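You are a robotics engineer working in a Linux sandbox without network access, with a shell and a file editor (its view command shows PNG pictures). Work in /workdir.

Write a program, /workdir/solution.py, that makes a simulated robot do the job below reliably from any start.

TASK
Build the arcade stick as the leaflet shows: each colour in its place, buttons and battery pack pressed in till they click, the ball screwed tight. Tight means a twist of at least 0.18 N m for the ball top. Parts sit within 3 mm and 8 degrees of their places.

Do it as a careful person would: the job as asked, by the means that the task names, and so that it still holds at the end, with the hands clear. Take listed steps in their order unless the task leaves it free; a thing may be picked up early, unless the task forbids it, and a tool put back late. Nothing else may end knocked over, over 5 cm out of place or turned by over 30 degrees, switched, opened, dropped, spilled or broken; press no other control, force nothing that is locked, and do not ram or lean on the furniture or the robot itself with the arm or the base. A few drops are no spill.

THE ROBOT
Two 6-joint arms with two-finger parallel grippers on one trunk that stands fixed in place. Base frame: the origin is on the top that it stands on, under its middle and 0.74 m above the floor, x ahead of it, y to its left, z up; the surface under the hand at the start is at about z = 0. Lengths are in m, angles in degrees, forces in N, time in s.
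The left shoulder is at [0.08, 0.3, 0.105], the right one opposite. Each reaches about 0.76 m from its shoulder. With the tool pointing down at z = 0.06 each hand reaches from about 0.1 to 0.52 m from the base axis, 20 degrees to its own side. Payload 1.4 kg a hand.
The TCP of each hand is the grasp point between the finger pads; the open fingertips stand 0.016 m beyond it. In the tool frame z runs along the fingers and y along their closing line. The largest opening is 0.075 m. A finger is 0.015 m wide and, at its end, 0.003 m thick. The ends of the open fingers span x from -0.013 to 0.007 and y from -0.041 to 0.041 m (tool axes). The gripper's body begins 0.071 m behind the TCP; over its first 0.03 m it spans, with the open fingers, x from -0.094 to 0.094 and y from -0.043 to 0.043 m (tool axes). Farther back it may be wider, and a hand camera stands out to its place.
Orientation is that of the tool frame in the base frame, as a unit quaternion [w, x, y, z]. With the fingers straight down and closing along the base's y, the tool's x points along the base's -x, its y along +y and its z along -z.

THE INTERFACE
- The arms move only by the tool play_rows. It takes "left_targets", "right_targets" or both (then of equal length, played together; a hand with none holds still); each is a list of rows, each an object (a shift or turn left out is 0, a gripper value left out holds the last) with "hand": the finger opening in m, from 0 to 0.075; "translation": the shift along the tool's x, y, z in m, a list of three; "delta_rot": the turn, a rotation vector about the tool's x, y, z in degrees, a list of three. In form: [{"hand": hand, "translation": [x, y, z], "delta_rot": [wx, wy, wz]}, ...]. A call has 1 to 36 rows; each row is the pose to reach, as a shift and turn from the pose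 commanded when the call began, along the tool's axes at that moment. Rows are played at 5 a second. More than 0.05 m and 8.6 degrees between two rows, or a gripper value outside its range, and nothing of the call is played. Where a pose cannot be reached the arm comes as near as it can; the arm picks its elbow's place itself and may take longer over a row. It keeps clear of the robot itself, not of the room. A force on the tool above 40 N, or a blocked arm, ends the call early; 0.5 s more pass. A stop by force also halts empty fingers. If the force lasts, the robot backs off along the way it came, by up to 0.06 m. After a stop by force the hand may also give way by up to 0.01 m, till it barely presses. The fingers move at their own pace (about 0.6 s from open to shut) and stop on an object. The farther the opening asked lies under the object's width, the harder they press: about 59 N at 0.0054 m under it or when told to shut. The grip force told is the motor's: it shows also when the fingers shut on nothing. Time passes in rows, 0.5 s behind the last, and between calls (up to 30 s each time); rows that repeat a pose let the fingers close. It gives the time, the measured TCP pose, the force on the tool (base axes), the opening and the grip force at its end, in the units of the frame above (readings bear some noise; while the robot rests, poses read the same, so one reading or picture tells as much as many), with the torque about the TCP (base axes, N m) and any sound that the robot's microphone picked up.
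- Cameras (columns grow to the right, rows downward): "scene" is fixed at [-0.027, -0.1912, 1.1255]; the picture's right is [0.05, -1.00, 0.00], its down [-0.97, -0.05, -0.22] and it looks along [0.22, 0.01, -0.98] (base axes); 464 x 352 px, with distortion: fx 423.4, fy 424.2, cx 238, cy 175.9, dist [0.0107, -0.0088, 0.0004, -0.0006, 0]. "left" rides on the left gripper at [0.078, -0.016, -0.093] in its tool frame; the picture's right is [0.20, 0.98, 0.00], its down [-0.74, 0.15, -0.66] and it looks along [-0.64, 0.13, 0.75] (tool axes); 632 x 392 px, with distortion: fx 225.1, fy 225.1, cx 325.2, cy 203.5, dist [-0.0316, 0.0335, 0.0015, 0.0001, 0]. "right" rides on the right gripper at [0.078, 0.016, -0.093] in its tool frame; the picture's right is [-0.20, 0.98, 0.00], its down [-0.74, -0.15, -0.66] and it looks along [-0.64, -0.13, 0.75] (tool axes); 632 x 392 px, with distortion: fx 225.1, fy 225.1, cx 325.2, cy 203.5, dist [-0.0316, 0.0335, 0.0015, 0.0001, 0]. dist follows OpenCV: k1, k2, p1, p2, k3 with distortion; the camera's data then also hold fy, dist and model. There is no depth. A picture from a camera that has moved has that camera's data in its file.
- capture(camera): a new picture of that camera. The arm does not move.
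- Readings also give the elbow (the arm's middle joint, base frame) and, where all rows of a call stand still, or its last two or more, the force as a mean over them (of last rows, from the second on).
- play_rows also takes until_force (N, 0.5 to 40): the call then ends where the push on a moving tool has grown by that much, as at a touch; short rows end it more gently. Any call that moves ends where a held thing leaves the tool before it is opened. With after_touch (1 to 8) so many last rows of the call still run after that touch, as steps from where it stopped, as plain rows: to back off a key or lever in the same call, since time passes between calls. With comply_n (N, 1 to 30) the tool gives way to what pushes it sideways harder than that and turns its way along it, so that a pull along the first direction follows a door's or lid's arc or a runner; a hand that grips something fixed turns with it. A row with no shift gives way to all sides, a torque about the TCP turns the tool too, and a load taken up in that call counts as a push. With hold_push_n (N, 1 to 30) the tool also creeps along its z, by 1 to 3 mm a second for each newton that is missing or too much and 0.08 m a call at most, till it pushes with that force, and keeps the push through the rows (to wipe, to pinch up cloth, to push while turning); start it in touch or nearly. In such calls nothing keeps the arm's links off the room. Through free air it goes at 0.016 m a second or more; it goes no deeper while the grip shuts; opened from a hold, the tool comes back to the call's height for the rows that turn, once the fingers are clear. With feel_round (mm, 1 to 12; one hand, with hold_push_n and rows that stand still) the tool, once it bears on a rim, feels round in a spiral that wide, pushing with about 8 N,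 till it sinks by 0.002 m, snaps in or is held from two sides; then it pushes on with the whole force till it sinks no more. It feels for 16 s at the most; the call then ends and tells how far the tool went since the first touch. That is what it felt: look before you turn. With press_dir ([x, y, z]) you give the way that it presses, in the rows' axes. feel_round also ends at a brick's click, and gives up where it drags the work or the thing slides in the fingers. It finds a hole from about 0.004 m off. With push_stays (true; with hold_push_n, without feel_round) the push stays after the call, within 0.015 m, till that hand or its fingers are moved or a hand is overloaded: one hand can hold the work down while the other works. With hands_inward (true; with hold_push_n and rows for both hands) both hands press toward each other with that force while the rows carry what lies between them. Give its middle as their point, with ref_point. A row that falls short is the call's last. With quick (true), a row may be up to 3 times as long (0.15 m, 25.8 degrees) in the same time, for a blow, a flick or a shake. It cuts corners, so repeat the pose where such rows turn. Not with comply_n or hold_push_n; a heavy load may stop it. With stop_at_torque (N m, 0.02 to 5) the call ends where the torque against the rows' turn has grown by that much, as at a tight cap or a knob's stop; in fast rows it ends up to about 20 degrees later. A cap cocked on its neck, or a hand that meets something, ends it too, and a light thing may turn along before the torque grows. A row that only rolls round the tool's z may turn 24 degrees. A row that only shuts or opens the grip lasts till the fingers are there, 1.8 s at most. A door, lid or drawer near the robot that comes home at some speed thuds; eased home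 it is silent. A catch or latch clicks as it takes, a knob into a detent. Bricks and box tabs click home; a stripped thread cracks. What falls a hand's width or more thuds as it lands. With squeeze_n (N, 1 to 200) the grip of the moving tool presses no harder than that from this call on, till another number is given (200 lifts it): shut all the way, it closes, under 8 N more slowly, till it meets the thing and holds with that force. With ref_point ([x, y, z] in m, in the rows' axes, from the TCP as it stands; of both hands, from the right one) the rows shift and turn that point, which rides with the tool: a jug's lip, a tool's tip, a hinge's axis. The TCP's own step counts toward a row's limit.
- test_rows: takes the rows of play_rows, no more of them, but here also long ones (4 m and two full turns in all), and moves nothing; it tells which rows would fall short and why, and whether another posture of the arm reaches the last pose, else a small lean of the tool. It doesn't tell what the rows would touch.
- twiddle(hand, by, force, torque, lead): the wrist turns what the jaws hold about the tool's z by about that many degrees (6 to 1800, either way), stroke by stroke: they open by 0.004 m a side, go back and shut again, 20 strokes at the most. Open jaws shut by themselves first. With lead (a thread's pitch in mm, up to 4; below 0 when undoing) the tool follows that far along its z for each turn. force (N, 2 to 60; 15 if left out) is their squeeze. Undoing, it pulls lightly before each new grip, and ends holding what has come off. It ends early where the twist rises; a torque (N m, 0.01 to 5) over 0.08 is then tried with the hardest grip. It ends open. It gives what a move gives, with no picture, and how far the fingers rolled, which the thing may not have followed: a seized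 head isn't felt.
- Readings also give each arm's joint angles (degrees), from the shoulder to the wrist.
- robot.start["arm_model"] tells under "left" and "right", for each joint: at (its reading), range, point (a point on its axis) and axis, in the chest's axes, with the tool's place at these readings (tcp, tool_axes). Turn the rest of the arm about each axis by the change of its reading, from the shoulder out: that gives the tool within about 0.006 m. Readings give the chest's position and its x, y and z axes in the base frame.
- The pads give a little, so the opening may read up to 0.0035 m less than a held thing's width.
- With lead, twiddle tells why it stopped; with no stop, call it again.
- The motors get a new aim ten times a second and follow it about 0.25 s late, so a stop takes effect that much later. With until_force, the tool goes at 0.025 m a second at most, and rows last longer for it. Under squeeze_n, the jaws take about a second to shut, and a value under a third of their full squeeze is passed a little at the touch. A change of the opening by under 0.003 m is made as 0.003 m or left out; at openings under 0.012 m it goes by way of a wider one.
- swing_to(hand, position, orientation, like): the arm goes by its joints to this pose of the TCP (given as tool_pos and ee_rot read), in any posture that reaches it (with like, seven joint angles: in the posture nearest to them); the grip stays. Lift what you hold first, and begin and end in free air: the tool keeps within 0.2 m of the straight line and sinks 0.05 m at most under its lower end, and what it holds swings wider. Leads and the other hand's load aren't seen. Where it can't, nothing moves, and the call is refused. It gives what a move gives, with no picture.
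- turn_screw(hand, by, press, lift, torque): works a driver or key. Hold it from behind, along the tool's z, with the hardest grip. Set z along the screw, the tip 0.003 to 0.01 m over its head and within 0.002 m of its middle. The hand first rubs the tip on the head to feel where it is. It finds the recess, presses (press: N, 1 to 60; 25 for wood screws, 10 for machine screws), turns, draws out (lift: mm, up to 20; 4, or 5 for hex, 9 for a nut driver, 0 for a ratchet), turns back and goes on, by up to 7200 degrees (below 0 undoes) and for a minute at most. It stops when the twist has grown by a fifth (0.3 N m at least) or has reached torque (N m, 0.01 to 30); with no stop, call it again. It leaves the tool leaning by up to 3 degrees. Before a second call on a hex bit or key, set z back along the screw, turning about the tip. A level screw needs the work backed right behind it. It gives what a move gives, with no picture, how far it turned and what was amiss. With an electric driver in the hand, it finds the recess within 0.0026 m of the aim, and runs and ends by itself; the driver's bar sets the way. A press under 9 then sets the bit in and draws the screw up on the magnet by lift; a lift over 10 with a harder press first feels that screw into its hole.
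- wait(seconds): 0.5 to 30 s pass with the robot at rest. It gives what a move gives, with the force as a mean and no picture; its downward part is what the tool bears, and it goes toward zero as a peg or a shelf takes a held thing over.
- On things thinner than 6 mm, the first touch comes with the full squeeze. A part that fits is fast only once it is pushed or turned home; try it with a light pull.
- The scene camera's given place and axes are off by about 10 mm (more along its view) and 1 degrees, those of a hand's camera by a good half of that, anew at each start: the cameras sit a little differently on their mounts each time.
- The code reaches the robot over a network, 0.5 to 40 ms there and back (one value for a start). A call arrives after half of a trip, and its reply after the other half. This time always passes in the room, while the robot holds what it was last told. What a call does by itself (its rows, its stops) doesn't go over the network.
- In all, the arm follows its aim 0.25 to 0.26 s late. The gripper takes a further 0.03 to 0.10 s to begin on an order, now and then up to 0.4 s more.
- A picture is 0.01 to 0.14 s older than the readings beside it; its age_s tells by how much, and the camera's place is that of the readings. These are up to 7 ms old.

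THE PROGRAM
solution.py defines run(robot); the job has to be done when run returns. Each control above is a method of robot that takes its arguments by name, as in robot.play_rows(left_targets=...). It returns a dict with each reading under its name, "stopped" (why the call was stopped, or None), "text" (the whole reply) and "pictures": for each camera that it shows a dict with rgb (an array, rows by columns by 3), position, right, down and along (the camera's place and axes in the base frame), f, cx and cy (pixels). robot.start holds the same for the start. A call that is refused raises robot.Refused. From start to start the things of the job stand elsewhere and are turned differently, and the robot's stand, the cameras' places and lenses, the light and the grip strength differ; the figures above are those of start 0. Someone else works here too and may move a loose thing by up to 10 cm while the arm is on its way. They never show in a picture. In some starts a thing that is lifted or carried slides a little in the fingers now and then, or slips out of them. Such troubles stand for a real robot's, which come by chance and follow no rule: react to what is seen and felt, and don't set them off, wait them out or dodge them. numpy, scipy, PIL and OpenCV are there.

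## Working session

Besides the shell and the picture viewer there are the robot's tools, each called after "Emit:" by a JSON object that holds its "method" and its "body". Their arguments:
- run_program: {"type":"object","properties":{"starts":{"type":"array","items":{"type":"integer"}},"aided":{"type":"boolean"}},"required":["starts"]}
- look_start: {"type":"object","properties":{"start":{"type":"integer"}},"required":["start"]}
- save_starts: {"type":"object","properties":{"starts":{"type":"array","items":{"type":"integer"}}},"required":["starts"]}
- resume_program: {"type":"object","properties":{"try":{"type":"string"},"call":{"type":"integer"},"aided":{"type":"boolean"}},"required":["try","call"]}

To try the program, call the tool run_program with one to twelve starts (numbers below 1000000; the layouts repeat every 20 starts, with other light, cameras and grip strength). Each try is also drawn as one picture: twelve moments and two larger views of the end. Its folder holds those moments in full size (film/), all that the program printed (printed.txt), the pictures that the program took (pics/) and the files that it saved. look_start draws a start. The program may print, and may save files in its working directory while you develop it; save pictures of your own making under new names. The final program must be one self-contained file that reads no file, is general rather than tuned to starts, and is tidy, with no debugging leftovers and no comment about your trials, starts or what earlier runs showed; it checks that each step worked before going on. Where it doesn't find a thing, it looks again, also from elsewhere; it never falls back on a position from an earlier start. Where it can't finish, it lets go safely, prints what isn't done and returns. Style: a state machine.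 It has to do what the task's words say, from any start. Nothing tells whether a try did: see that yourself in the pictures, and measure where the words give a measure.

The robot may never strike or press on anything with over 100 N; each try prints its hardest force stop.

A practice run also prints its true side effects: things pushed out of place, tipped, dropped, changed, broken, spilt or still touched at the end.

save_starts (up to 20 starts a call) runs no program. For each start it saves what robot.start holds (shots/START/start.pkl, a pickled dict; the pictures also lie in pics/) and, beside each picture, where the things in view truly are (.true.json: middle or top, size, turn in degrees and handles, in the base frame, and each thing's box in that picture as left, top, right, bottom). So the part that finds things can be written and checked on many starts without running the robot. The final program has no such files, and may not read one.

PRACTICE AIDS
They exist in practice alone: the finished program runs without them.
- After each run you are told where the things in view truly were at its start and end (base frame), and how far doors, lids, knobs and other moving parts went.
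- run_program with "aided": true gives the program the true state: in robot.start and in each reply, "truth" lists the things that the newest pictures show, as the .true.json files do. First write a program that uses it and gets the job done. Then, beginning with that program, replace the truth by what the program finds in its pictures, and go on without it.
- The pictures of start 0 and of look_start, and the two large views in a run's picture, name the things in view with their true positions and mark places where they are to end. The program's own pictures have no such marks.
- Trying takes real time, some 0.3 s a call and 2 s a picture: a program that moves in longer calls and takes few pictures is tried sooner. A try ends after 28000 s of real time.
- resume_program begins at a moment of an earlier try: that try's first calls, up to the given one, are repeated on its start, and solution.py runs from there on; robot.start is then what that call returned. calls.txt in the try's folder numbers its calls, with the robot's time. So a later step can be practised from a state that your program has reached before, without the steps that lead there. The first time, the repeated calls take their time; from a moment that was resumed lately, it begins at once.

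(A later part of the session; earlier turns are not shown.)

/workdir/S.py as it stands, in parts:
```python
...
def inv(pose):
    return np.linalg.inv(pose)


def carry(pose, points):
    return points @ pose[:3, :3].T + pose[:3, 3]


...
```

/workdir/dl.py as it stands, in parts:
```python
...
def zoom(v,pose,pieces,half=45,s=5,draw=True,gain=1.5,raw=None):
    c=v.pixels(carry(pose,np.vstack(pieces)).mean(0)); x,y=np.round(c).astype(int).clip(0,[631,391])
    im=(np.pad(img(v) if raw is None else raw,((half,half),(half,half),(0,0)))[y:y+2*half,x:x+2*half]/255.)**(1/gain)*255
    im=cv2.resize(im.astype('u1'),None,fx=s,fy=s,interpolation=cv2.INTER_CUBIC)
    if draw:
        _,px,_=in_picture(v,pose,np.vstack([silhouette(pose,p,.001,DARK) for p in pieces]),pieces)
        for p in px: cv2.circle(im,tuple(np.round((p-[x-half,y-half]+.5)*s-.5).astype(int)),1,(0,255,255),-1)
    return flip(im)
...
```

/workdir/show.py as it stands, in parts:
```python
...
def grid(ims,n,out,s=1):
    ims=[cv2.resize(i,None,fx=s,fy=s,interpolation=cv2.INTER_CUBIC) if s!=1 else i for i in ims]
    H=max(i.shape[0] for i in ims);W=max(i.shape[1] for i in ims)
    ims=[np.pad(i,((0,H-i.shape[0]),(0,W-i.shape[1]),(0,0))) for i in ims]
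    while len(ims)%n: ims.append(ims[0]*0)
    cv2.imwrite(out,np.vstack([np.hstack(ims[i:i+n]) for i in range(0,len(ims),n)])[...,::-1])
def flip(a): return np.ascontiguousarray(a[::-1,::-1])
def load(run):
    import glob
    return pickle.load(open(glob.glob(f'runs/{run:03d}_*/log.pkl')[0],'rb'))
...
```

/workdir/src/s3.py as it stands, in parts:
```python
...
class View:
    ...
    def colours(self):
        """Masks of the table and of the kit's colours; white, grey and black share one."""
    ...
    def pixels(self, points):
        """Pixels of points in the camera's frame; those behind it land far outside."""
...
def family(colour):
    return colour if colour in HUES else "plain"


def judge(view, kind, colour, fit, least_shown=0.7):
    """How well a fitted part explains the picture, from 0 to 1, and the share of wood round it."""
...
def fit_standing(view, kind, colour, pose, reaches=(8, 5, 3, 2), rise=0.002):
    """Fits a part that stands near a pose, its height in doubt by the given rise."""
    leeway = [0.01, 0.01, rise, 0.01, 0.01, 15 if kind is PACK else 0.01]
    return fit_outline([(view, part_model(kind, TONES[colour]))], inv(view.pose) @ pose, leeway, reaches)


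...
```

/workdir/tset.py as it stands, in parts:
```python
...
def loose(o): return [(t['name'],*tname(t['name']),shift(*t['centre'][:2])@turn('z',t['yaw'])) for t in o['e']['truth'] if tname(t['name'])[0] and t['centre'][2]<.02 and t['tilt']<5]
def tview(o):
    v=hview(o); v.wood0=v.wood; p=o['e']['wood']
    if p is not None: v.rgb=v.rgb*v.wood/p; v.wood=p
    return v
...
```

```bash
cd /workdir; grep -E "^cal|overview" runs/013_start34/out.txt | head -8; cat > t.py <<'E'
from tset import *
T=pickle.load(open('table.pkl','rb'))
for i in (373,374,375,376): o=T[i]; print(i,o['st'],o['e']['n'],o['e']['h'],o['e']['who'],o['e']['part'],o['e']['q'],[(t['name'][:4],t['centre']) for t in o['e']['truth'] if t['name'][:4] in('blue','yell','arca')])
r=Run(13,34); print([(t['name'][:4],t['centre']) for t in r.L[0]['truth'] if t['name'][:4] in('blue','yell','arca','red ')])
ims=[]
for i,nm in ((164,'dust cover'),(207,'dust cover'),(313,'dust cover'),(316,'dust cover'),(108,'orange arcade button'),(151,'orange arcade button'),(139,'small black button'),(360,'small black button'),(280,'pink arcade button'),(453,'battery pack')):
    o=T[i]; v=tview(o); name,col,k,p=min([l for l in loose(o) if l[0]==nm],key=lambda l:np.linalg.norm((inv(v.pose)@l[3])[:3,3])); f=fit_standing(v,k,col,p)
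    im=zoom(v,f.pose,k.pieces,60,2,draw=False); print(i,nm,round(f.share,2),np.round(judge(v,k,col,f),2)); 
    c=v.pixels(carry(f.pose,np.vstack(k.pieces)).mean(0)).round().astype(int).clip(0,[631,391]); m=np.pad(v.colours[family(col)]*255+v.colours['wood']*80,60)[c[1]:c[1]+120,c[0]:c[0]+120].astype('u1')
    ims.append(np.vstack([im,flip(np.dstack([cv2.resize(m,None,fx=2,fy=2)]*3))]))
grid(ims,5,'v/a.png')
E
python t.py
```

```text
overview [ 230.36 -240.42] -90.2 266 0.72
overview [ 230.46 -240.37] -90.2 256 0.73
overview [ 230.46 -240.41] -90.2 258 0.73
overview [ 230.45 -240.34] -90.2 260 0.73
overview [ 230.45 -240.33] -90.2 260 0.74
cal left 0 [0. 0. 0.] [0. 0. 0. 0. 0. 0.]
overview [ 230.45 -240.33] -90.2 261 0.74
cal right 4 [  7.47 -23.    -1.43] [ 0.79 -0.46  0.07  1.24  1.26  0.27]
373 32 657 right take ball top [30.91 43.95 67.27 65.74 89.28 -0.54] [('arca', [0.261, -0.343, 0.044]), ('yell', [0.277, -0.375, 0.046]), ('blue', [0.276, -0.463, 0.046])]
374 34 141 left visit  [59.88 19.64 76.81 83.2  89.41  0.29] [('arca', [0.229, -0.217, 0.044]), ('yell', [0.105, -0.01, 0.014]), ('blue', [0.073, -0.09, 0.014])]
375 34 144 left visit  [75.    1.99 98.02 80.22 89.88 34.61] [('arca', [0.229, -0.217, 0.044]), ('yell', [0.105, -0.01, 0.014]), ('blue', [0.073, -0.09, 0.014])]
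376 34 152 right visit  [-45.92   2.39  98.7   78.34  88.79  34.43] [('arca', [0.229, -0.217, 0.044]), ('yell', [0.105, -0.01, 0.014]), ('blue', [0.073, -0.09, 0.014])]
[('arca', [0.229, -0.217, 0.044]), ('red ', [0.133, -0.425, 0.014]), ('yell', [0.105, -0.01, 0.014]), ('blue', [0.073, -0.09, 0.014])]
164 dust cover 0.6 [0.6  0.54]
207 dust cover 0.76 [0.76 0.64]
313 dust cover 0.97 [0.97 0.85]
316 dust cover 0.9 [0.9  0.94]
108 orange arcade button 0.66 [0.66 0.28]
151 orange arcade button 0.79 [0.79 0.31]
139 small black button 0.68 [0.68 0.95]
360 small black button 0.75 [0.75 1.  ]
280 pink arcade button 0.2 [0.2 0.6]
453 battery pack 0.88 [0.88 0.81]
```

View /workdir/v/a.png

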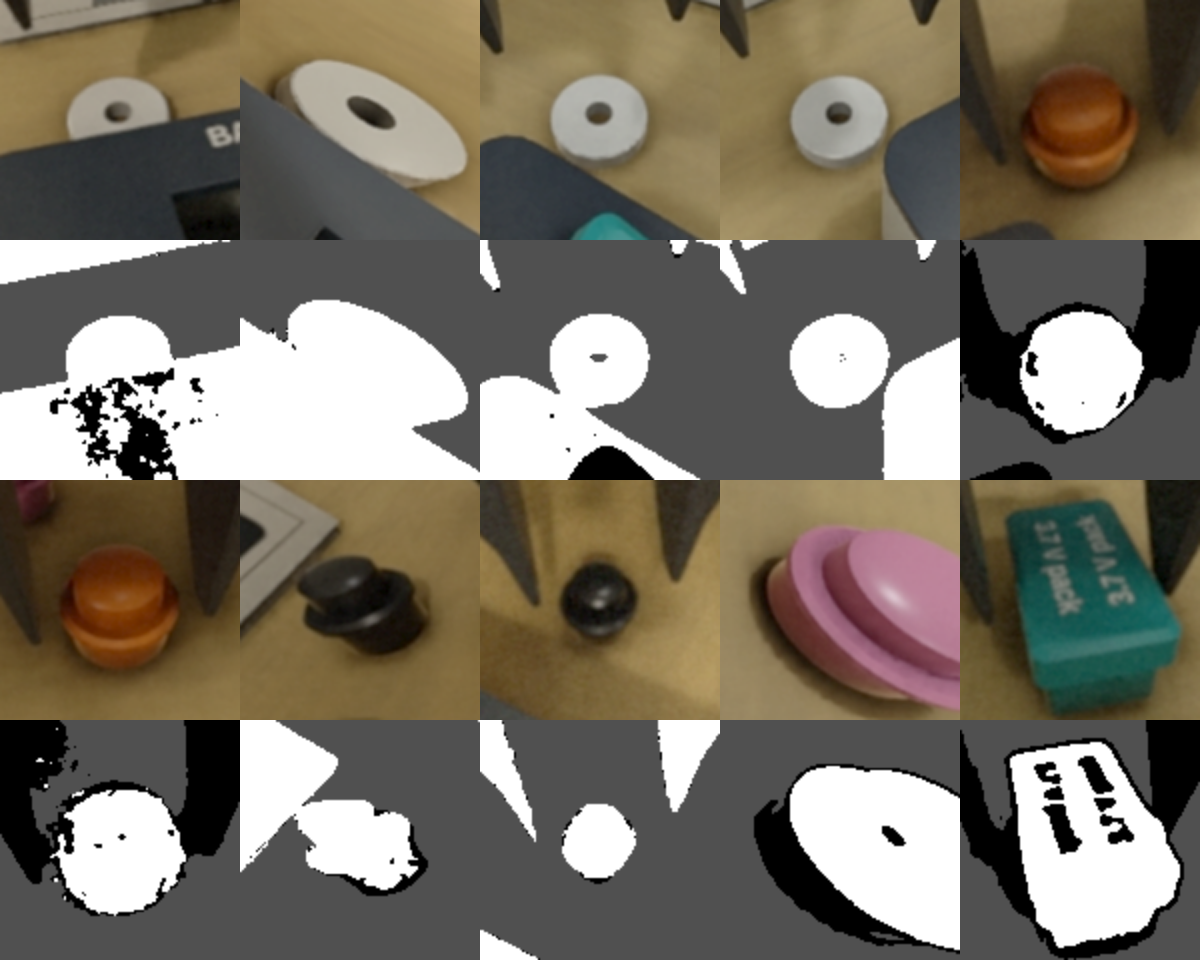

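```bash
cd /workdir && wc -l src/*.py && cat mk.sh && cat src/s1.py src/s2.py
```

```text
   43 src/dev.py
  141 src/s1.py
  160 src/s2.py
  418 src/s3.py
  236 src/s4.py
   83 src/s5.py
  183 src/s6.py
  134 src/s7.py
  308 src/s8.py
   30 src/x1.py
   16 src/x2.py
   75 src/x3.py
   16 src/x4.py
 1843 total
#!/bin/bash
# usage: mk.sh [extra files...]  -> S.py (library) and solution.py (with harness)
cd /workdir; cat src/s[0-9].py > S.py; [ -f src/tmp.py ] && cat src/tmp.py >> S.py
cat S.py "$@" src/dev.py > solution.py; python -c "import solution"
"""Builds the arcade stick: buttons, battery pack, dust cover, sleeve and ball top.

Lengths are in metres, angles in degrees, poses are 4 x 4 matrices in the base frame.
"""
import collections
import functools
import itertools
from dataclasses import dataclass

import cv2
import numpy as np
from scipy import ndimage
from scipy.optimize import least_squares
from scipy.spatial import ConvexHull
from scipy.spatial.transform import Rotation

MM = 0.001


# ---------------------------------------------------------------- geometry

def shift(x=0.0, y=0.0, z=0.0):
    pose = np.eye(4)
    pose[:3, 3] = x, y, z
    return pose


def turn(axis, degrees):
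    i, j = {"x": (1, 2), "y": (2, 0), "z": (0, 1)}[axis]
    pose = np.eye(4)
    pose[i, i] = pose[j, j] = np.cos(np.radians(degrees))
    pose[j, i] = np.sin(np.radians(degrees))
    pose[i, j] = -pose[j, i]
    return pose


def inv(pose):
    return np.linalg.inv(pose)


def carry(pose, points):
    return points @ pose[:3, :3].T + pose[:3, 3]


def from_step(step):
    """Pose from a shift and a rotation vector."""
    pose = shift(*step[:3])
    pose[:3, :3] = cv2.Rodrigues(np.radians(np.asarray(step[3:], float)))[0]
    return pose


def to_step(pose):
    return np.r_[pose[:3, 3], Rotation.from_matrix(pose[:3, :3]).as_rotvec(degrees=True)]


def yaw_of(pose):
    return np.degrees(np.arctan2(pose[1, 0], pose[0, 0]))


def tilt_of(pose):
    return np.degrees(np.arccos(np.clip(pose[2, 2], -1, 1)))


def level(pose, height):
    """A pose stood upright at a height."""
    return shift(*pose[:2, 3], height) @ turn("z", yaw_of(pose))


def wrap(degrees, period=360):
    return (degrees + period / 2) % period - period / 2


def apart(a, b):
    """Level distance between two poses."""
    return np.hypot(*(a[:2, 3] - b[:2, 3]))


DOWN = turn("y", 180)
SIDES = {"left": -1, "right": 1}
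UPPER_ARM, FOREARM, WRIST, ELBOW_CRANK = 0.264, 0.2523, 0.074, 13.77
FLANGE_TO_TCP = shift(0.044, 0, 0.1663)
JOINT_LOW = np.array([-148, -88, 20, -87, 2, -117])
JOINT_HIGH = np.array([173, 118, 175, 87, 178, 117])


def foot(side):
    return shift(0.06, -0.3 * side, 0.105)


def links(side, q):
    """Frames of the shoulder, the elbow, the two wrist joints and the TCP."""
    shoulder = foot(side) @ turn("z", side * q[0]) @ shift(0.02) @ turn("y", q[1])
    elbow = shoulder @ shift(z=UPPER_ARM) @ turn("y", q[2] - ELBOW_CRANK)
    wrist = elbow @ shift(z=FOREARM) @ turn("y", q[3] + ELBOW_CRANK)
    flange = wrist @ shift(z=WRIST) @ turn("x", side * (q[4] - 90)) @ turn("z", side * q[5])
    return shoulder, elbow, wrist, flange, flange @ FLANGE_TO_TCP


def forward(side, q):
    return links(side, q)[-1]


def stance_of(side, tool):
    """A TCP pose as the flange's place, its pitch, and its lean and roll in the wrist."""
    flange = tool @ inv(FLANGE_TO_TCP)
    x, y = flange[:2, 3] - foot(side)[:2, 3]
    m = turn("z", -np.degrees(np.arctan2(y, x))) @ flange
    angles = np.degrees([np.arctan2(m[0, 2], m[2, 2]) % (2 * np.pi), -np.arcsin(m[1, 2]), np.arctan2(m[1, 0], m[1, 1])])
    return np.r_[flange[:3, 3], angles]


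def joints_at(side, stance):
    """Joint angles for a stance; beyond its reach the elbow comes out past its range."""
    x, y, z = stance[:3] - foot(side)[:3, 3]
    pitch, lean, roll = stance[3:]
    out, up = np.hypot(x, y) - 0.02 - WRIST * np.sin(np.radians(pitch)), z - WRIST * np.cos(np.radians(pitch))
    bend = np.arccos(np.clip((out ** 2 + up ** 2 - UPPER_ARM ** 2 - FOREARM ** 2) / (2 * UPPER_ARM * FOREARM), -1, 1))
    lift = np.degrees(np.arctan2(out, up) - np.arctan2(FOREARM * np.sin(bend), UPPER_ARM + FOREARM * np.cos(bend)))
    elbow = np.degrees(bend) + ELBOW_CRANK
    return np.array([side * np.degrees(np.arctan2(y, x)), lift, elbow, pitch - lift - elbow, 90 + side * lean, side * roll])


def eased_joints(side, stance):
    """Joint angles for a stance, the hand pitched forward as far as the wrist's range demands."""
    stance = stance.copy()
    for _ in range(40):
        q = joints_at(side, stance)
        if q[3] < JOINT_HIGH[3] - 2 and q[2] > JOINT_LOW[2] + 8:
            break
        stance[3] -= 1
    return q


def inverse(side, tool):
    return joints_at(side, stance_of(side, tool))


def joint_room(q):
    """Degrees left to the nearest end of a joint's range."""
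    return min((q - JOINT_LOW).min(), (JOINT_HIGH - q).min())


# ---------------------------------------------------------------- the kit and the gripper

def lathe(*profile, sides=40):
    """Corners of a convex turned body, from (radius, height) pairs in mm."""
    angle = np.linspace(0, 2 * np.pi, sides, endpoint=False)
    return np.vstack([np.c_[r * np.cos(angle), r * np.sin(angle), np.full(sides, z)] for r, z in profile]) * MM


def slab(length, width, corner, *heights):
    """Corners of a box with rounded upright edges, from sizes in mm."""
    rim = lathe((corner, 0), sides=24) @ turn("z", 7.5)[:3, :3].T
    rim[:, :2] += np.sign(rim[:, :2]) * (np.array([length, width]) / 2 - corner) * MM
    return np.vstack([rim + [0, 0, z * MM] for z in heights])


@dataclass(frozen=True, eq=False)
class Kind:
    """Shape of a part and how to hold it; its frame is at the middle of its underside."""
    pieces: tuple       # convex pieces
    width: float        # between the jaws
    waist: float        # height at which the pads bear on it
    tips: float         # height of the fingertips on it
    sunk: float = 0.0   # depth of its underside below the panel when it is home
    creases: tuple = ()   # rings along which its surface bends or ends

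    @property
    def height(self):
        return max(piece[:, 2].max() for piece in self.pieces)

    @property
    def radius(self):
        return max(np.hypot(piece[:, 0], piece[:, 1]).max() for piece in self.pieces)

    def faces(self):
        return [np.unique(ConvexHull(piece).equations.round(6), axis=0) for piece in self.pieces]

    def hides(self, points, eye):
        """Which points on its surface the part hides from an eye."""
        hidden = np.zeros(len(points), bool)
        for faces in self.faces:
            slopes = (eye - points) @ faces[:, :3].T + 1e-12
            crossings = -(points @ faces[:, :3].T + faces[:, 3] + 0.25 * MM) / slopes
            hidden |= np.where(slopes < 0, crossings, 0).max(1) < np.where(slopes > 0, crossings, np.inf).min(1)
        return hidden

    def grasp(self, tilt=0):
        """Pose of the tool in the part's frame; it closes along the part's y and tilts about it."""
        tool = shift(z=self.waist) @ turn("y", tilt) @ DOWN @ shift(x=MM)
        return tool @ shift(z=(tip_height(tool) - self.tips) / np.cos(np.radians(tilt)))

    def turned(self, pose):
        """The poses in which the part looks the same."""
        return [pose @ turn("z", yaw) for yaw in range(0, 360, 180 if self is PACK else 10)]


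def button(r):
    pieces = (lathe((r - 4.4, 0), (r - 2.6, 2.3), (r - 2.6, 15)),
              lathe((r - 1.7, 14.5), (r, 16), (r, 17), (r - 1.2, 18.8)),
              lathe((r - 4.7, 18), (r - 4.7, 26), (0.7 * (r - 4.7), 27.6), (0.3 * (r - 4.7), 28.5)))
    return Kind(pieces, 2 * r * MM, 17 * MM, 10 * MM, 14.5 * MM, (lathe((r - 4.7, 26)), lathe((r - 1.2, 18.8)), lathe((r - 4.4, 0))))


def ring(r, height, waist, tips, sunk):
    creases = [lathe(corner) for corner in ((5, 0), (5, height), (r - 0.2, 0.7), (r - 0.2, height - 0.7))]
    return Kind((lathe((r - 0.8, 0), (r, 1), (r, height - 1), (r - 0.8, height)),), 2 * r * MM, waist * MM, tips * MM, sunk * MM, tuple(creases))


BIG_BUTTON, SMALL_BUTTON = button(17), button(14)
COVER, SLEEVE = ring(17.9, 8, 5, 1, 0), ring(8.6, 22, 12, 5, -8)
PACK = Kind((np.vstack([slab(52.5, 28.5, 4, 0), slab(54.5, 30.5, 4, 2, 20)]), np.vstack([slab(62, 36, 4, 19.5, 29.3), slab(58.5, 32.5, 4, 32)])),
            36 * MM, 25 * MM, 16 * MM, 20 * MM, (slab(58.5, 32.5, 4, 32), slab(62, 36, 4, 29.3), slab(52.5, 28.5, 4, 0)))
BALL = Kind((lathe(*[(17.2 * np.cos(a), 13.5 + 17.2 * np.sin(a)) for a in np.radians(np.arange(-50, 90, 10))]),),
            35 * MM, 13.5 * MM, 4 * MM, -35 * MM)

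# The case's frame is at the middle of its panel, x to the player's right.
PANEL_HEIGHT, PANEL_THICKNESS = 46 * MM, 3 * MM
PANEL = slab(300, 180, 14, 0)
CASE_BODY = slab(304, 184, 14, 0, -PANEL_HEIGHT / MM)
SHAFT = (-95, -22)
SHAFT_LENGTH = 42 * MM
SHAFT_BODY = lathe((4.5, 0), (4.5, SHAFT_LENGTH / MM), sides=16) + np.r_[SHAFT, 0] * MM

# The leaflet's steps: name, kind, colour and place on the panel in mm.
LEAFLET = (
    ("red button", BIG_BUTTON, "red", (-12, 4)),
    ("yellow button", BIG_BUTTON, "yellow", (32, 14)),
    ("green button", BIG_BUTTON, "green", (76, 14)),
    ("blue button", BIG_BUTTON, "blue", (120, 8)),
    ("orange button", BIG_BUTTON, "orange", (-12, -42)),
    ("white button", BIG_BUTTON, "white", (32, -32)),
    ("purple button", BIG_BUTTON, "purple", (76, -32)),
    ("pink button", BIG_BUTTON, "pink", (120, -38)),
    ("battery pack", PACK, "teal", (-75, 56)),
    ("select button", SMALL_BUTTON, "black", (62, 63)),
    ("start button", SMALL_BUTTON, "black", (108, 63)),
    ("dust cover", COVER, "white", SHAFT),
    ("sleeve", SLEEVE, "grey", SHAFT),
    ("ball top", BALL, "red", SHAFT),
)
HOLES = {BIG_BUTTON: lathe((15, 0), sides=24), SMALL_BUTTON: lathe((12, 0), sides=20), PACK: slab(57, 31, 0.5, 0)}


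class Part:
    """One of the kit's parts and where it belongs."""

    def __init__(self, name, kind, colour, place):
        self.name, self.kind, self.colour = name, kind, colour
        self.home = shift(place[0] * MM, place[1] * MM, -kind.sunk)
        self.entry = self.home @ shift(z=kind.sunk + (0 if kind in HOLES else SHAFT_LENGTH))
        self.placed = self.done = False   # in its place; and pressed or screwed home as well
        self.failures = 0


# One finger in the tool frame, y counted from its pad.
TIP = 16 * MM
FINGER = np.array([[7, 0, 16], [7, 2.35, 16], [7.75, 6.92, -11.5], [8.36, 18.4, -40],
                   [-5.15, -0.1, 16], [-41.3, 1.6, -25], [-5.15, 2.35, 16]]) * MM
FINGER_ROOT = np.array([[8, 0, -11.5], [8, 7, -11.5], [-29, 0, -11.5], [-29, 7, -11.5],
                        [10, -1, -58], [10, 26, -48], [10, 26, -58], [-75, 0, -62], [-75, 26, -62]]) * MM
PALM = np.array(list(itertools.product((-94, -8), (-58, 58), (-62, -130)))) * MM
CAMERA = np.array(list(itertools.product((55, 100), (-42, 42), (-78, -130)))) * MM
WRIST_MOTOR = np.array(list(itertools.product((-115, -80, -45), (-38, 0, 38), (WRIST / MM + 35,)))) * MM


def tip_height(tool):
    """Height of the lowest corner of the fingertips."""
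    return carry(tool, FINGER[[0, 4]])[:, 2].min()


def with_tips_at(tool, height):
    return shift(z=height - tip_height(tool)) @ tool


@functools.lru_cache
def hand_points(opening):
    """Points on the underside of the hand, in the tool frame."""
    points = []
    for z, back, thick in ((16, -13, 3), (2, -20, 5), (-12, -32, 7), (-26, -45, 13), (-40, -60, 19), (-50, -75, 26)):
        across = np.linspace(back, 8, 2 + (8 - back) // 18)
        points += itertools.product(across, [sign * (opening / MM / 2 + y) for sign in (-1, 1) for y in (0, thick)], [z])
    points += itertools.product(np.linspace(-96, -8, 5), np.linspace(-52, 52, 5), [-62])
    points += itertools.product(np.linspace(30, 98, 4), np.linspace(-32, 32, 3), [-71])
    return np.array(points) * MM


def fingers(opening):
    """Convex pieces of both fingers in the tool frame."""
    point = np.vstack([FINGER[[0, 1, 4, 6]], FINGER_ROOT[:4]])
    return [(piece + [0, opening / 2, 0]) * [1, sign, 1] for piece in (point, FINGER_ROOT) for sign in (-1, 1)]


def camera_mount(side):
    """Nominal pose of a hand's camera in its tool frame."""
    axes = np.array([[-0.2 * side, 0.98, 0], [-0.7395, -0.151 * side, -0.656], [-0.643, -0.1325 * side, 0.754]])
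    pose = shift(0.0776, 0.016 * side, -0.0938)
    pose[:3, :3] = Rotation.from_matrix(axes.T).as_matrix()
    return pose
```

```bash
cd /workdir && cat src/s3.py
```

```text
# ---------------------------------------------------------------- pictures

NEUTRAL = (-0.16, 0.42)   # log(red / green) and log(blue / green) of a grey thing, the table's taken off
HUES = {"red": (-44, 8, 0.6), "pink": (8, 43, 0.36), "purple": (43, 85, 0.5), "blue": (105, 156, 0.45), "teal": (156, 200, 0.45),
        "green": (200, 252, 0.55), "yellow": (262, 285, 1.15), "orange": (285, 316, 1.05)}


class View:
    """A picture, its colours divided by the table's, with the lens and the pose of its camera."""

    def __init__(self, picture, wood=None):
        self.focal = np.array([picture["f"], picture.get("fy", picture["f"])])
        self.centre = np.array([picture["cx"], picture["cy"]])
        self.dist = np.array(picture.get("dist", np.zeros(5)), float)
        self.pose = shift(*picture["position"])
        axes = np.array([picture["right"], picture["down"], picture["along"]], float)
        self.pose[:3, :3] = Rotation.from_matrix(axes.T).as_matrix()
        rgb = cv2.GaussianBlur(picture["rgb"].astype(np.float32), (0, 0), 0.7)
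        self.wood = table_colour(rgb) if wood is None else wood
        self.rgb = rgb / self.wood
        self.hidden = np.zeros(rgb.shape[:2], np.uint8)

    def colours(self):
        """Masks of the table and of the kit's colours; white, grey and black share one."""
        r, g, b = np.moveaxis(cv2.GaussianBlur(self.rgb, (0, 0), 0.8) + 0.03, 2, 0)
        red, blue = np.log(r / g), np.log(b / g)
        hue, strength = np.degrees(np.arctan2(blue - NEUTRAL[1], red - NEUTRAL[0])), np.hypot(red - NEUTRAL[0], blue - NEUTRAL[1])
        masks = {name: ((hue - low) % 360 < high - low) & (strength > least) for name, (low, high, least) in HUES.items()}
        masks["wood"] = (red > -0.09) & (red < 0.22) & (blue > -0.6) & (blue < 0.15) & (g > 0.28)
        masks["plain"] = ((strength < 0.3) | ((g < 0.28) & (strength < 0.7))) & ~masks["wood"]
        return masks

    def table(self):
        """Mask of the wider stretches of wood."""
        mask = cv2.morphologyEx((self.colours["wood"] & (self.hidden == 0)).astype(np.uint8), cv2.MORPH_OPEN, disc(2))
        _, labels, stats, _ = cv2.connectedComponentsWithStats(mask)
        return (stats[:, cv2.CC_STAT_AREA] > 1200)[labels] & (mask > 0)

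    def pixels(self, points):
        """Pixels of points in the camera's frame; those behind it land far outside."""
        depth = np.maximum(points[..., 2], 1e-3)
        x, y = points[..., 0] / depth, points[..., 1] / depth
        k1, k2, p1, p2, k3 = self.dist
        r2 = np.minimum(x * x + y * y, 3.5)
        gain = 1 + r2 * (k1 + r2 * (k2 + r2 * k3))
        xy = np.clip(x * y, -2, 2)
        bent = np.stack([x * gain + 2 * p1 * xy + p2 * (r2 + 2 * np.minimum(x * x, r2)),
                         y * gain + 2 * p2 * xy + p1 * (r2 + 2 * np.minimum(y * y, r2))], -1)
        return np.clip(bent * self.focal + self.centre, -4000, 4000)

    def project(self, points):
        return self.pixels(carry(inv(self.pose), points))

    def on_level(self, pixel, height):
        """Where the ray of a pixel meets a level plane, or None."""
        lens = np.array([[self.focal[0], 0, self.centre[0]], [0, self.focal[1], self.centre[1]], [0, 0, 1]])
        ray = self.pose[:3, :3] @ np.r_[cv2.undistortPoints(np.array([[pixel]], float), lens, self.dist).ravel(), 1]
        if ray[2] > -0.2 * np.linalg.norm(ray):
            return None
        return self.pose[:3, 3] + ray * (height - self.pose[2, 3]) / ray[2]

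    def covered(self, pieces, grow=0):
        """Mask of convex pieces given in the camera's frame."""
        mask = np.zeros_like(self.hidden)
        for piece in pieces:
            if piece[:, 2].min() > 0.01:
                hull = cv2.convexHull(self.pixels(piece).astype(np.float32))
                cv2.fillConvexPoly(mask, np.round(hull * 16).astype(np.int32), 1, shift=4)
        return cv2.dilate(mask, disc(grow)) if grow else mask


def disc(radius):
    return cv2.getStructuringElement(cv2.MORPH_ELLIPSE, (2 * radius + 1,) * 2)


def sample(image, pixels, outside=None):
    """Values of an image at an array of pixels; beyond its rim the given value, else the rim's."""
    flat = pixels.reshape(-1, 2).astype(np.float32)
    grid = np.pad(flat, ((0, -len(flat) % 256 + 256), (0, 0))).reshape(-1, 256, 2)
    values = cv2.remap(image, grid, None, cv2.INTER_NEAREST if image.dtype == np.uint8 else cv2.INTER_LINEAR,
                       borderMode=cv2.BORDER_REPLICATE if outside is None else cv2.BORDER_CONSTANT, borderValue=outside or 0)
    return values.reshape((-1,) + image.shape[2:])[:len(flat)].reshape(pixels.shape[:-1] + image.shape[2:])


def table_colour(rgb):
    """The usual colour of the wooden top: the commonest of the picture's warm colours."""
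    pixels = rgb[::3, ::3].reshape(-1, 3) + 1
    warmth, redness = np.log(pixels[:, 0] / pixels[:, 2]), np.log(pixels[:, 0] / pixels[:, 1])
    wooden = (warmth > 0.5) & (warmth < 1.5) & (redness > 0.08) & (redness < 0.5) & (pixels[:, 1] > 50)
    return np.median(pixels[wooden] if wooden.sum() > 200 else pixels, axis=0).astype(np.float32)


# ---------------------------------------------------------------- fitting outlines
# An outline is an array of edge points, each with four vectors: its place, the way along the edge,
# the way out of the thing, and the mix of colours that is higher inside than outside.

DARK = -np.ones(3) / 3
ANY = np.zeros(3)      # an edge between any two colours
NOT_RED = np.array([-1.0, 0, 0])
TONES = {"red": (0.55, -0.65, -0.1), "yellow": (0.25, 0.3, -0.7), "green": (-0.8, 0.55, 0), "blue": (-0.75, 0, 0.45),
         "orange": (0.55, -0.1, -0.6), "purple": (0, -0.8, 0.5), "pink": (0.1, -0.75, 0.65), "teal": (-0.8, 0.35, 0.15),
         "white": (-0.45, 0, 0.8), "grey": (-1, 0, 0.6), "black": DARK}


def edge(start, end, count, outward, tone):
    places = start + np.outer((np.arange(count) + 0.5) / count, end - start)
    return np.stack(np.broadcast_arrays(places, end - start, outward, tone), 1)


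def loop(corners, spacing, tone):
    """Evenly spread edge points round a convex polygon."""
    sides = np.roll(corners, -1, 0) - corners
    lengths = np.linalg.norm(sides, axis=1)
    ends = np.cumsum(lengths)
    along = np.linspace(0, ends[-1], max(12, int(ends[-1] / spacing)), endpoint=False)
    side = np.searchsorted(ends, along, side="right")
    places = corners[side] + sides[side] * (1 - (ends[side] - along) / lengths[side])[:, None]
    return np.stack(np.broadcast_arrays(places, sides[side], places - corners.mean(0), tone), 1)


def silhouette(pose, piece, spacing, tone):
    """Outline of a convex piece at a pose in the camera's frame."""
    seen = carry(pose, piece)
    if seen[:, 2].min() < 0.01:
        return np.zeros((0, 4, 3))
    hull = cv2.convexHull((1000 * seen[:, :2] / seen[:, 2:]).astype(np.float32), returnPoints=False)
    return loop(piece[hull.ravel()], spacing, tone)


def in_picture(view, pose, outline, pieces):
    """The visible points of an outline, with their pixels and outward normals."""
    places, along, outward = (outline[:, i] for i in range(3))
    pixels = view.pixels(carry(pose, places))
    along, outward = (view.pixels(carry(pose, places + 1e-4 * way / np.linalg.norm(way, axis=1)[:, None])) - pixels
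                      for way in (along, outward))
    normals = along[:, ::-1] * [1, -1] / (np.linalg.norm(along, axis=1)[:, None] + 1e-12)
    normals *= np.sign((normals * outward).sum(1))[:, None]
    visible = (sample(view.hidden, pixels + 3 * normals, 1) == 0) & (sample(view.hidden, pixels - 3 * normals, 1) == 0)
    if pieces:
        visible &= sample(view.covered([carry(pose, piece) for piece in pieces]), pixels + 2 * normals) == 0
    return outline[visible], pixels[visible], normals[visible]


def contrast(differences, tones):
    return np.where(tones.any(-1), (differences * tones).sum(-1), 0.6 * np.linalg.norm(differences, axis=-1))


def nearest_edges(view, pixels, normals, tones, reach):
    """Offset along each normal to the most telling edge, and whether there is one."""
    step = 0.5 if reach < 7 else 1.0
    offsets = np.arange(-reach - 4 * step, reach + 4.5 * step, step)
    beside = np.array([-1.0, 0, 1])[:, None] * (normals[:, None, None, ::-1] * [1, -1])
    profiles = sample(view.rgb, pixels[:, None, None] + offsets[:, None, None] * normals[:, None, None] + beside).mean(2)
    drop = contrast(-ndimage.gaussian_filter1d(profiles, 1.3, axis=1, order=1, mode="nearest") / step, tones[:, None])
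    before, here, after, offsets = drop[:, 2:-4], drop[:, 3:-3], drop[:, 4:-2], offsets[3:-3]
    peaks = np.where((here >= before) & (here >= after) & (here > 0.01), here, 0)
    best = (np.sqrt(peaks) * np.exp(-0.5 * (offsets / reach) ** 2)).argmax(1)
    a, b, c, peak = (values[np.arange(len(best)), best] for values in (before, here, after, peaks))
    return offsets[best] + step * np.clip((a - c) / (2 * (a - 2 * b + c) - 1e-9), -1, 1), peak > 0


@dataclass
class Fit:
    pose: np.ndarray    # in the camera's frame
    hits: int           # outline points that lie on an edge of the picture
    share: float        # their share of the visible ones
    doubt: np.ndarray   # standard error of each degree of freedom


def fit_outline(sights, expected, leeway, reaches, start=None):
    """Pose in the camera's frame that lays outlines on the edges of pictures.

    sights: pairs of a view and a function that gives the outline and the hiding pieces at a pose.
    leeway: how far the pose may well differ from the expected one, along and about its own axes.
    """
    pose = expected if start is None else start
    leeway, nudges = np.asarray(leeway, float), np.diag([1e-5] * 3 + [1e-2] * 3)
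    stiffness, misses, seen = np.diag(leeway ** -2), np.zeros(0), 0
    for reach in reaches:
        matches, seen = [], 0
        for view, model in sights:
            outline, pixels, normals = in_picture(view, pose, *model(pose))
            if len(outline):
                offsets, found = nearest_edges(view, pixels, normals, outline[:, 3], reach)
                matches.append((view, outline[found, 0], (pixels + offsets[:, None] * normals)[found], normals[found]))
                seen += len(outline)
        if not matches:
            return Fit(pose, 0, 0.0, leeway)

        def miss(trial):
            return np.concatenate([((view.pixels(carry(trial, places)) - targets) * normals).sum(1)
                                   for view, places, targets, normals in matches])

        misses = miss(pose)
        slopes = np.stack([(miss(pose @ from_step(nudge)) - misses) / nudge.sum() for nudge in nudges], 1)
        off, step = to_step(inv(expected) @ pose), np.zeros(6)
        for scale in reach * np.array([0.6, 0.4, 0.25, 0.25]):
            weights = 1 / (1 + ((misses + slopes @ step) / scale) ** 2) / (0.5 + scale) ** 2
            stiffness = slopes.T @ (slopes * weights[:, None]) + np.diag(leeway ** -2)
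            step = -np.linalg.solve(stiffness, slopes.T @ (weights * misses) + off / leeway ** 2)
        pose = pose @ from_step(step)
        misses = miss(pose)
    hits = int((np.abs(misses) < 0.9).sum())
    return Fit(pose, hits, hits / max(seen, 1), np.sqrt(np.diag(np.linalg.inv(stiffness))))


def likely_poses(sights, expected, spans, counts, gap, how_many):
    """The poses of a grid round the expected one where the outlines show the best contrast."""
    axes = [np.linspace(-span, span, count) if count > 1 else [0.0] for span, count in zip(spans, counts)]
    steps = np.array(list(itertools.product(*axes)))
    poses = np.tile(np.eye(4), (len(steps), 1, 1))
    poses[:, :3, :3], poses[:, :3, 3] = Rotation.from_rotvec(steps[:, 3:], degrees=True).as_matrix(), steps[:, :3]
    poses = (expected @ poses).astype(np.float32)
    score = np.zeros(len(poses))
    for view, model in sights:
        outline, _, normals = in_picture(view, expected, *model(expected))
        every = 1 + len(outline) // 150
        outline, normals = outline[::every], normals[::every]
        smooth = cv2.GaussianBlur(view.rgb, (0, 0), gap / 2.5)
        pixels = view.pixels(outline[:, 0].astype(np.float32) @ poses[:, :3, :3].transpose(0, 2, 1) + poses[:, None, :3, 3])
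        inner, outer = sample(smooth, pixels - gap * normals), sample(smooth, pixels + gap * normals)
        score += np.tanh(contrast(inner - outer, outline[:, 3]) / 0.12).sum(1)
    grid = score.reshape(counts)
    score[(grid < ndimage.maximum_filter(grid, 3)).ravel()] = -np.inf
    return [poses[i].astype(float) for i in np.argsort(-score)[:how_many]]


def finger_model(side, opening):
    """The edges of both fingers that stand out against what lies beyond them."""
    lines = []
    for sign in (-1, 1):
        corners = (FINGER + [0, opening / 2, 0]) * [1, sign, 1]
        spans = [(0, 1, 0.2, 0.8, 2, (0, 0, 1)), (1, 2, 0.05, 0.85, 8, (0, sign, 0)), (2, 3, 0.1, 0.9, 10, (0, sign, 0))]
        if opening / 2 - 0.016 * sign * side > 0.008 and opening > 0.03:
            spans += [(0, 4, 0.15, 0.85, 4, (0, 0, 1)), (4, 5, 0.05, 0.85, 14, (0, -sign, 0))]
        for a, b, begin, end, count, outward in spans:
            way = corners[b] - corners[a]
            lines.append(edge(corners[a] + begin * way, corners[a] + end * way, count, np.array(outward, float), DARK))
    outline = np.vstack(lines)
    return lambda pose: (outline, [])


def part_model(kind, tone=ANY):
    """A part's silhouette and the edges within it."""
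    spacing = min(2 * MM, kind.radius / 7)
    creases = [loop(crease, spacing, ANY) for crease in kind.creases]

    def model(pose):
        outline = np.vstack([silhouette(pose, piece, spacing, ANY) for piece in kind.pieces] + creases)
        eye = inv(pose)[:3, 3]
        outline = outline[~kind.hides(outline[:, 0], eye)]
        across = np.cross(outline[:, 1], eye - outline[:, 0])
        across *= (1.2 * MM * np.sign((across * outline[:, 2]).sum(1)) / np.linalg.norm(across, axis=1))[:, None]
        beyond = outline[:, 0] + across + 0.5 * (outline[:, 0] - eye)
        outline[~kind.hides(beyond, eye), 3] = tone
        return outline, []

    return model


def case_model(parts):
    """The panel's rim, its open holes and the coloured parts that sit in it."""
    rim = loop(PANEL, 8 * MM, NOT_RED)
    holes, seated = [], []
    for part in parts:
        if part.placed:
            pieces = part.kind.pieces[1:] if part.kind in HOLES else part.kind.pieces
            seated += [(carry(part.home, piece), part.colour) for piece in pieces]
        elif part.kind in HOLES:
            holes.append(loop(HOLES[part.kind] + np.r_[part.home[:2, 3], 0], 4 * MM, DARK))

    def model(pose):
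        lower = rim.copy()
        facing = np.cross(rim[:, 1], inv(pose)[:3, 3] - rim[:, 0])[:, 2] < 0
        lower[facing, 0, 2] -= PANEL_THICKNESS
        bright = [silhouette(pose, piece, 5 * MM, np.array(TONES[colour])) for piece, colour in seated if colour not in ("black", "grey")]
        return np.vstack([lower] + holes + bright), [piece for piece, _ in seated] + [SHAFT_BODY]

    return model


def fit_mount(side, views):
    """Pose of a hand's camera in its tool frame, from the fingers in pictures given with their openings."""
    sights = [(view, finger_model(side, opening)) for view, opening in views]
    for view, _ in views:
        view.hidden[:] = 0
    nominal = inv(camera_mount(side))
    starts = likely_poses(sights[:4], nominal, [0.018] * 3 + [0] * 3, [21] * 3 + [1] * 3, 3, 4)
    fits = [fit_outline(sights, nominal, [0.01] * 3 + [0.25] * 3, (6, 4, 3, 2), start) for start in starts]
    return max(fits, key=lambda fit: fit.hits)


def fit_case(view, parts, case, wide):
    """Pose of the case in a hand's view, looked for close to the expected one or widely round it."""
    sights, expected = [(view, case_model(parts))], inv(view.pose) @ case
    leeway = [0.03] * 3 + [4] * 3
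    if not wide:
        return fit_outline(sights, expected, leeway, (10, 6, 4, 2.5, 2))
    starts = likely_poses(sights, expected, [0.05, 0.05, 0.015, 0, 0, 9], [21, 21, 3, 1, 1, 7], 5, 6)
    fits = [fit_outline(sights, expected, leeway, (16, 12, 9, 6, 4, 2.5, 2), start) for start in starts]
    return max(fits, key=lambda fit: fit.hits)


@dataclass(eq=False)
class Sighting:
    kind: Kind
    colour: str
    pose: np.ndarray
    score: float      # how well the part explains the picture, from 0 to 1
    eye: np.ndarray   # place of the camera

    @property
    def worth(self):
        return self.score / (0.1 + np.linalg.norm(self.eye - self.pose[:3, 3]))

    @property
    def vote(self):
        """Near views and those from the side tell shapes apart best."""
        way = self.eye - self.pose[:3, 3]
        return self.score * (way[:2] @ way[:2] + 0.05 * way[2] ** 2) / (way @ way) ** 2


class Thing:
    """A loose part, taken for what its sightings vote for."""

    def __init__(self, rivals):
        self.votes, self.sightings = collections.Counter(), {}
        self.add(rivals)

    def add(self, rivals):
        for seen in rivals:
            key = seen.kind, seen.colour
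            self.votes[key] += seen.vote
            if seen.worth >= 0.9 * self.sightings.get(key, seen).worth:
                self.sightings[key] = seen
        best = self.sightings[max(self.votes, key=self.votes.get)]
        self.kind, self.colour, self.pose, self.worth = best.kind, best.colour, best.pose, best.worth

    def likeness(self, part):
        return self.votes[part.kind, part.colour] / max(self.votes.values())


def family(colour):
    return colour if colour in HUES else "plain"


def judge(view, kind, colour, fit, least_shown=0.7):
    """How well a fitted part explains the picture, from 0 to 1, and the share of wood round it."""
    mask = view.covered([carry(fit.pose, piece) for piece in kind.pieces])
    shown = view.hidden == 0
    inside, ring = (cv2.erode(mask, disc(2)) > 0) & shown, (cv2.dilate(mask, disc(5)) > cv2.dilate(mask, disc(2))) & shown
    if inside.sum() < 15 or ring.sum() < 15 or fit.hits < 10:
        return 0.0, 0.0
    if mask[[0, -1]].any() or mask[:, [0, -1]].any() or shown[mask > 0].mean() < least_shown:
        return 0.0, 0.0
    own = view.colours[family(colour)]
    low, high = {"white": (0.6, 9), "grey": (0.25, 1.3), "black": (0, 0.6)}.get(colour, (0, 9))
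    fill = own[inside].mean() * (low < np.percentile(view.rgb[inside, 1], 70) < high)
    return fit.share * min(1, fill / 0.6), view.colours["wood"][ring].mean()


def fit_standing(view, kind, colour, pose, reaches=(8, 5, 3, 2), rise=0.002):
    """Fits a part that stands near a pose, its height in doubt by the given rise."""
    leeway = [0.01, 0.01, rise, 0.01, 0.01, 15 if kind is PACK else 0.01]
    return fit_outline([(view, part_model(kind, TONES[colour]))], inv(view.pose) @ pose, leeway, reaches)


def locate(view, kind, colour, place, span):
    """Pose of a part that stands within a span of a place and at its height, or None."""
    count = 1 + 2 * round(span / (2 * MM))
    starts = likely_poses([(view, part_model(kind, TONES[colour]))], inv(view.pose) @ place, [span, span, 0, 0, 0, 16],
                          [count, count, 1, 1, 1, 9 if kind is PACK else 1], 2.5, 3)
    fits = [fit_standing(view, kind, colour, view.pose @ start, (4, 3, 2), 1e-4) for start in starts]
    scores = [judge(view, kind, colour, fit, 0.25)[0] for fit in fits]
    best = max(range(len(fits)), key=lambda index: scores[index] * fits[index].hits)
    print("   locate", np.round(scores, 2), [fit.hits for fit in fits], mm((view.pose @ fits[best].pose - place)[:3, 3]))  #D
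    return level(view.pose @ fits[best].pose, place[2, 3]) if scores[best] > 0.35 else None


def detect(view, wanted, ignore):
    """For each blob on the table, sightings of the wanted (kind, colour) pairs that it may be, best first."""
    found = []
    for name in {family(colour) for _, colour in wanted}:
        mask = cv2.morphologyEx((view.colours[name] & (view.hidden == 0) & ~ignore).astype(np.uint8), cv2.MORPH_CLOSE, disc(2))
        count, _, stats, middles = cv2.connectedComponentsWithStats(cv2.morphologyEx(mask, cv2.MORPH_OPEN, disc(2)))
        for middle, area in zip(middles[1:], stats[1:, cv2.CC_STAT_AREA]):
            rivals = [explain(view, kind, colour, middle, area) for kind, colour in wanted if family(colour) == name]
            rivals = sorted(filter(None, rivals), key=lambda rival: -rival.score)
            if rivals and rivals[0].score > 0.45:
                found.append(rivals)
    return found


def explain(view, kind, colour, middle, area):
    """The sighting of a part that best explains a blob, or None."""
    place = view.on_level(middle, 0.55 * kind.height)
    if place is None or np.linalg.norm(place - view.pose[:3, 3]) > 0.45:
        return None
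    tries = []
    for yaw in range(0, 180, 30) if kind is PACK else (0,):
        pose = shift(*place[:2]) @ turn("z", yaw)
        if 0.3 < area / (1 + view.covered([carry(inv(view.pose) @ pose, piece) for piece in kind.pieces]).sum()) < 1.5:
            fit = fit_standing(view, kind, colour, pose)
            score, wood = judge(view, kind, colour, fit)
            pose = view.pose @ fit.pose
            tries.append(Sighting(kind, colour, pose, score * min(1, wood / 0.6) * (abs(pose[2, 3]) < 0.008), view.pose[:3, 3]))
    return max(tries, key=lambda seen: seen.score, default=None)


def is_gone(view, thing):
    """Whether a view shows bare table where a part was seen."""
    pose = inv(view.pose) @ thing.pose
    mask = view.covered([carry(pose, piece) for piece in thing.kind.pieces], 3) > 0
    if np.linalg.norm(pose[:3, 3]) > 0.35 or mask[[0, -1]].any() or mask[:, [0, -1]].any() or not mask.any():
        return False
    return (view.colours["wood"] & (view.hidden == 0))[mask].mean() > 0.85
```

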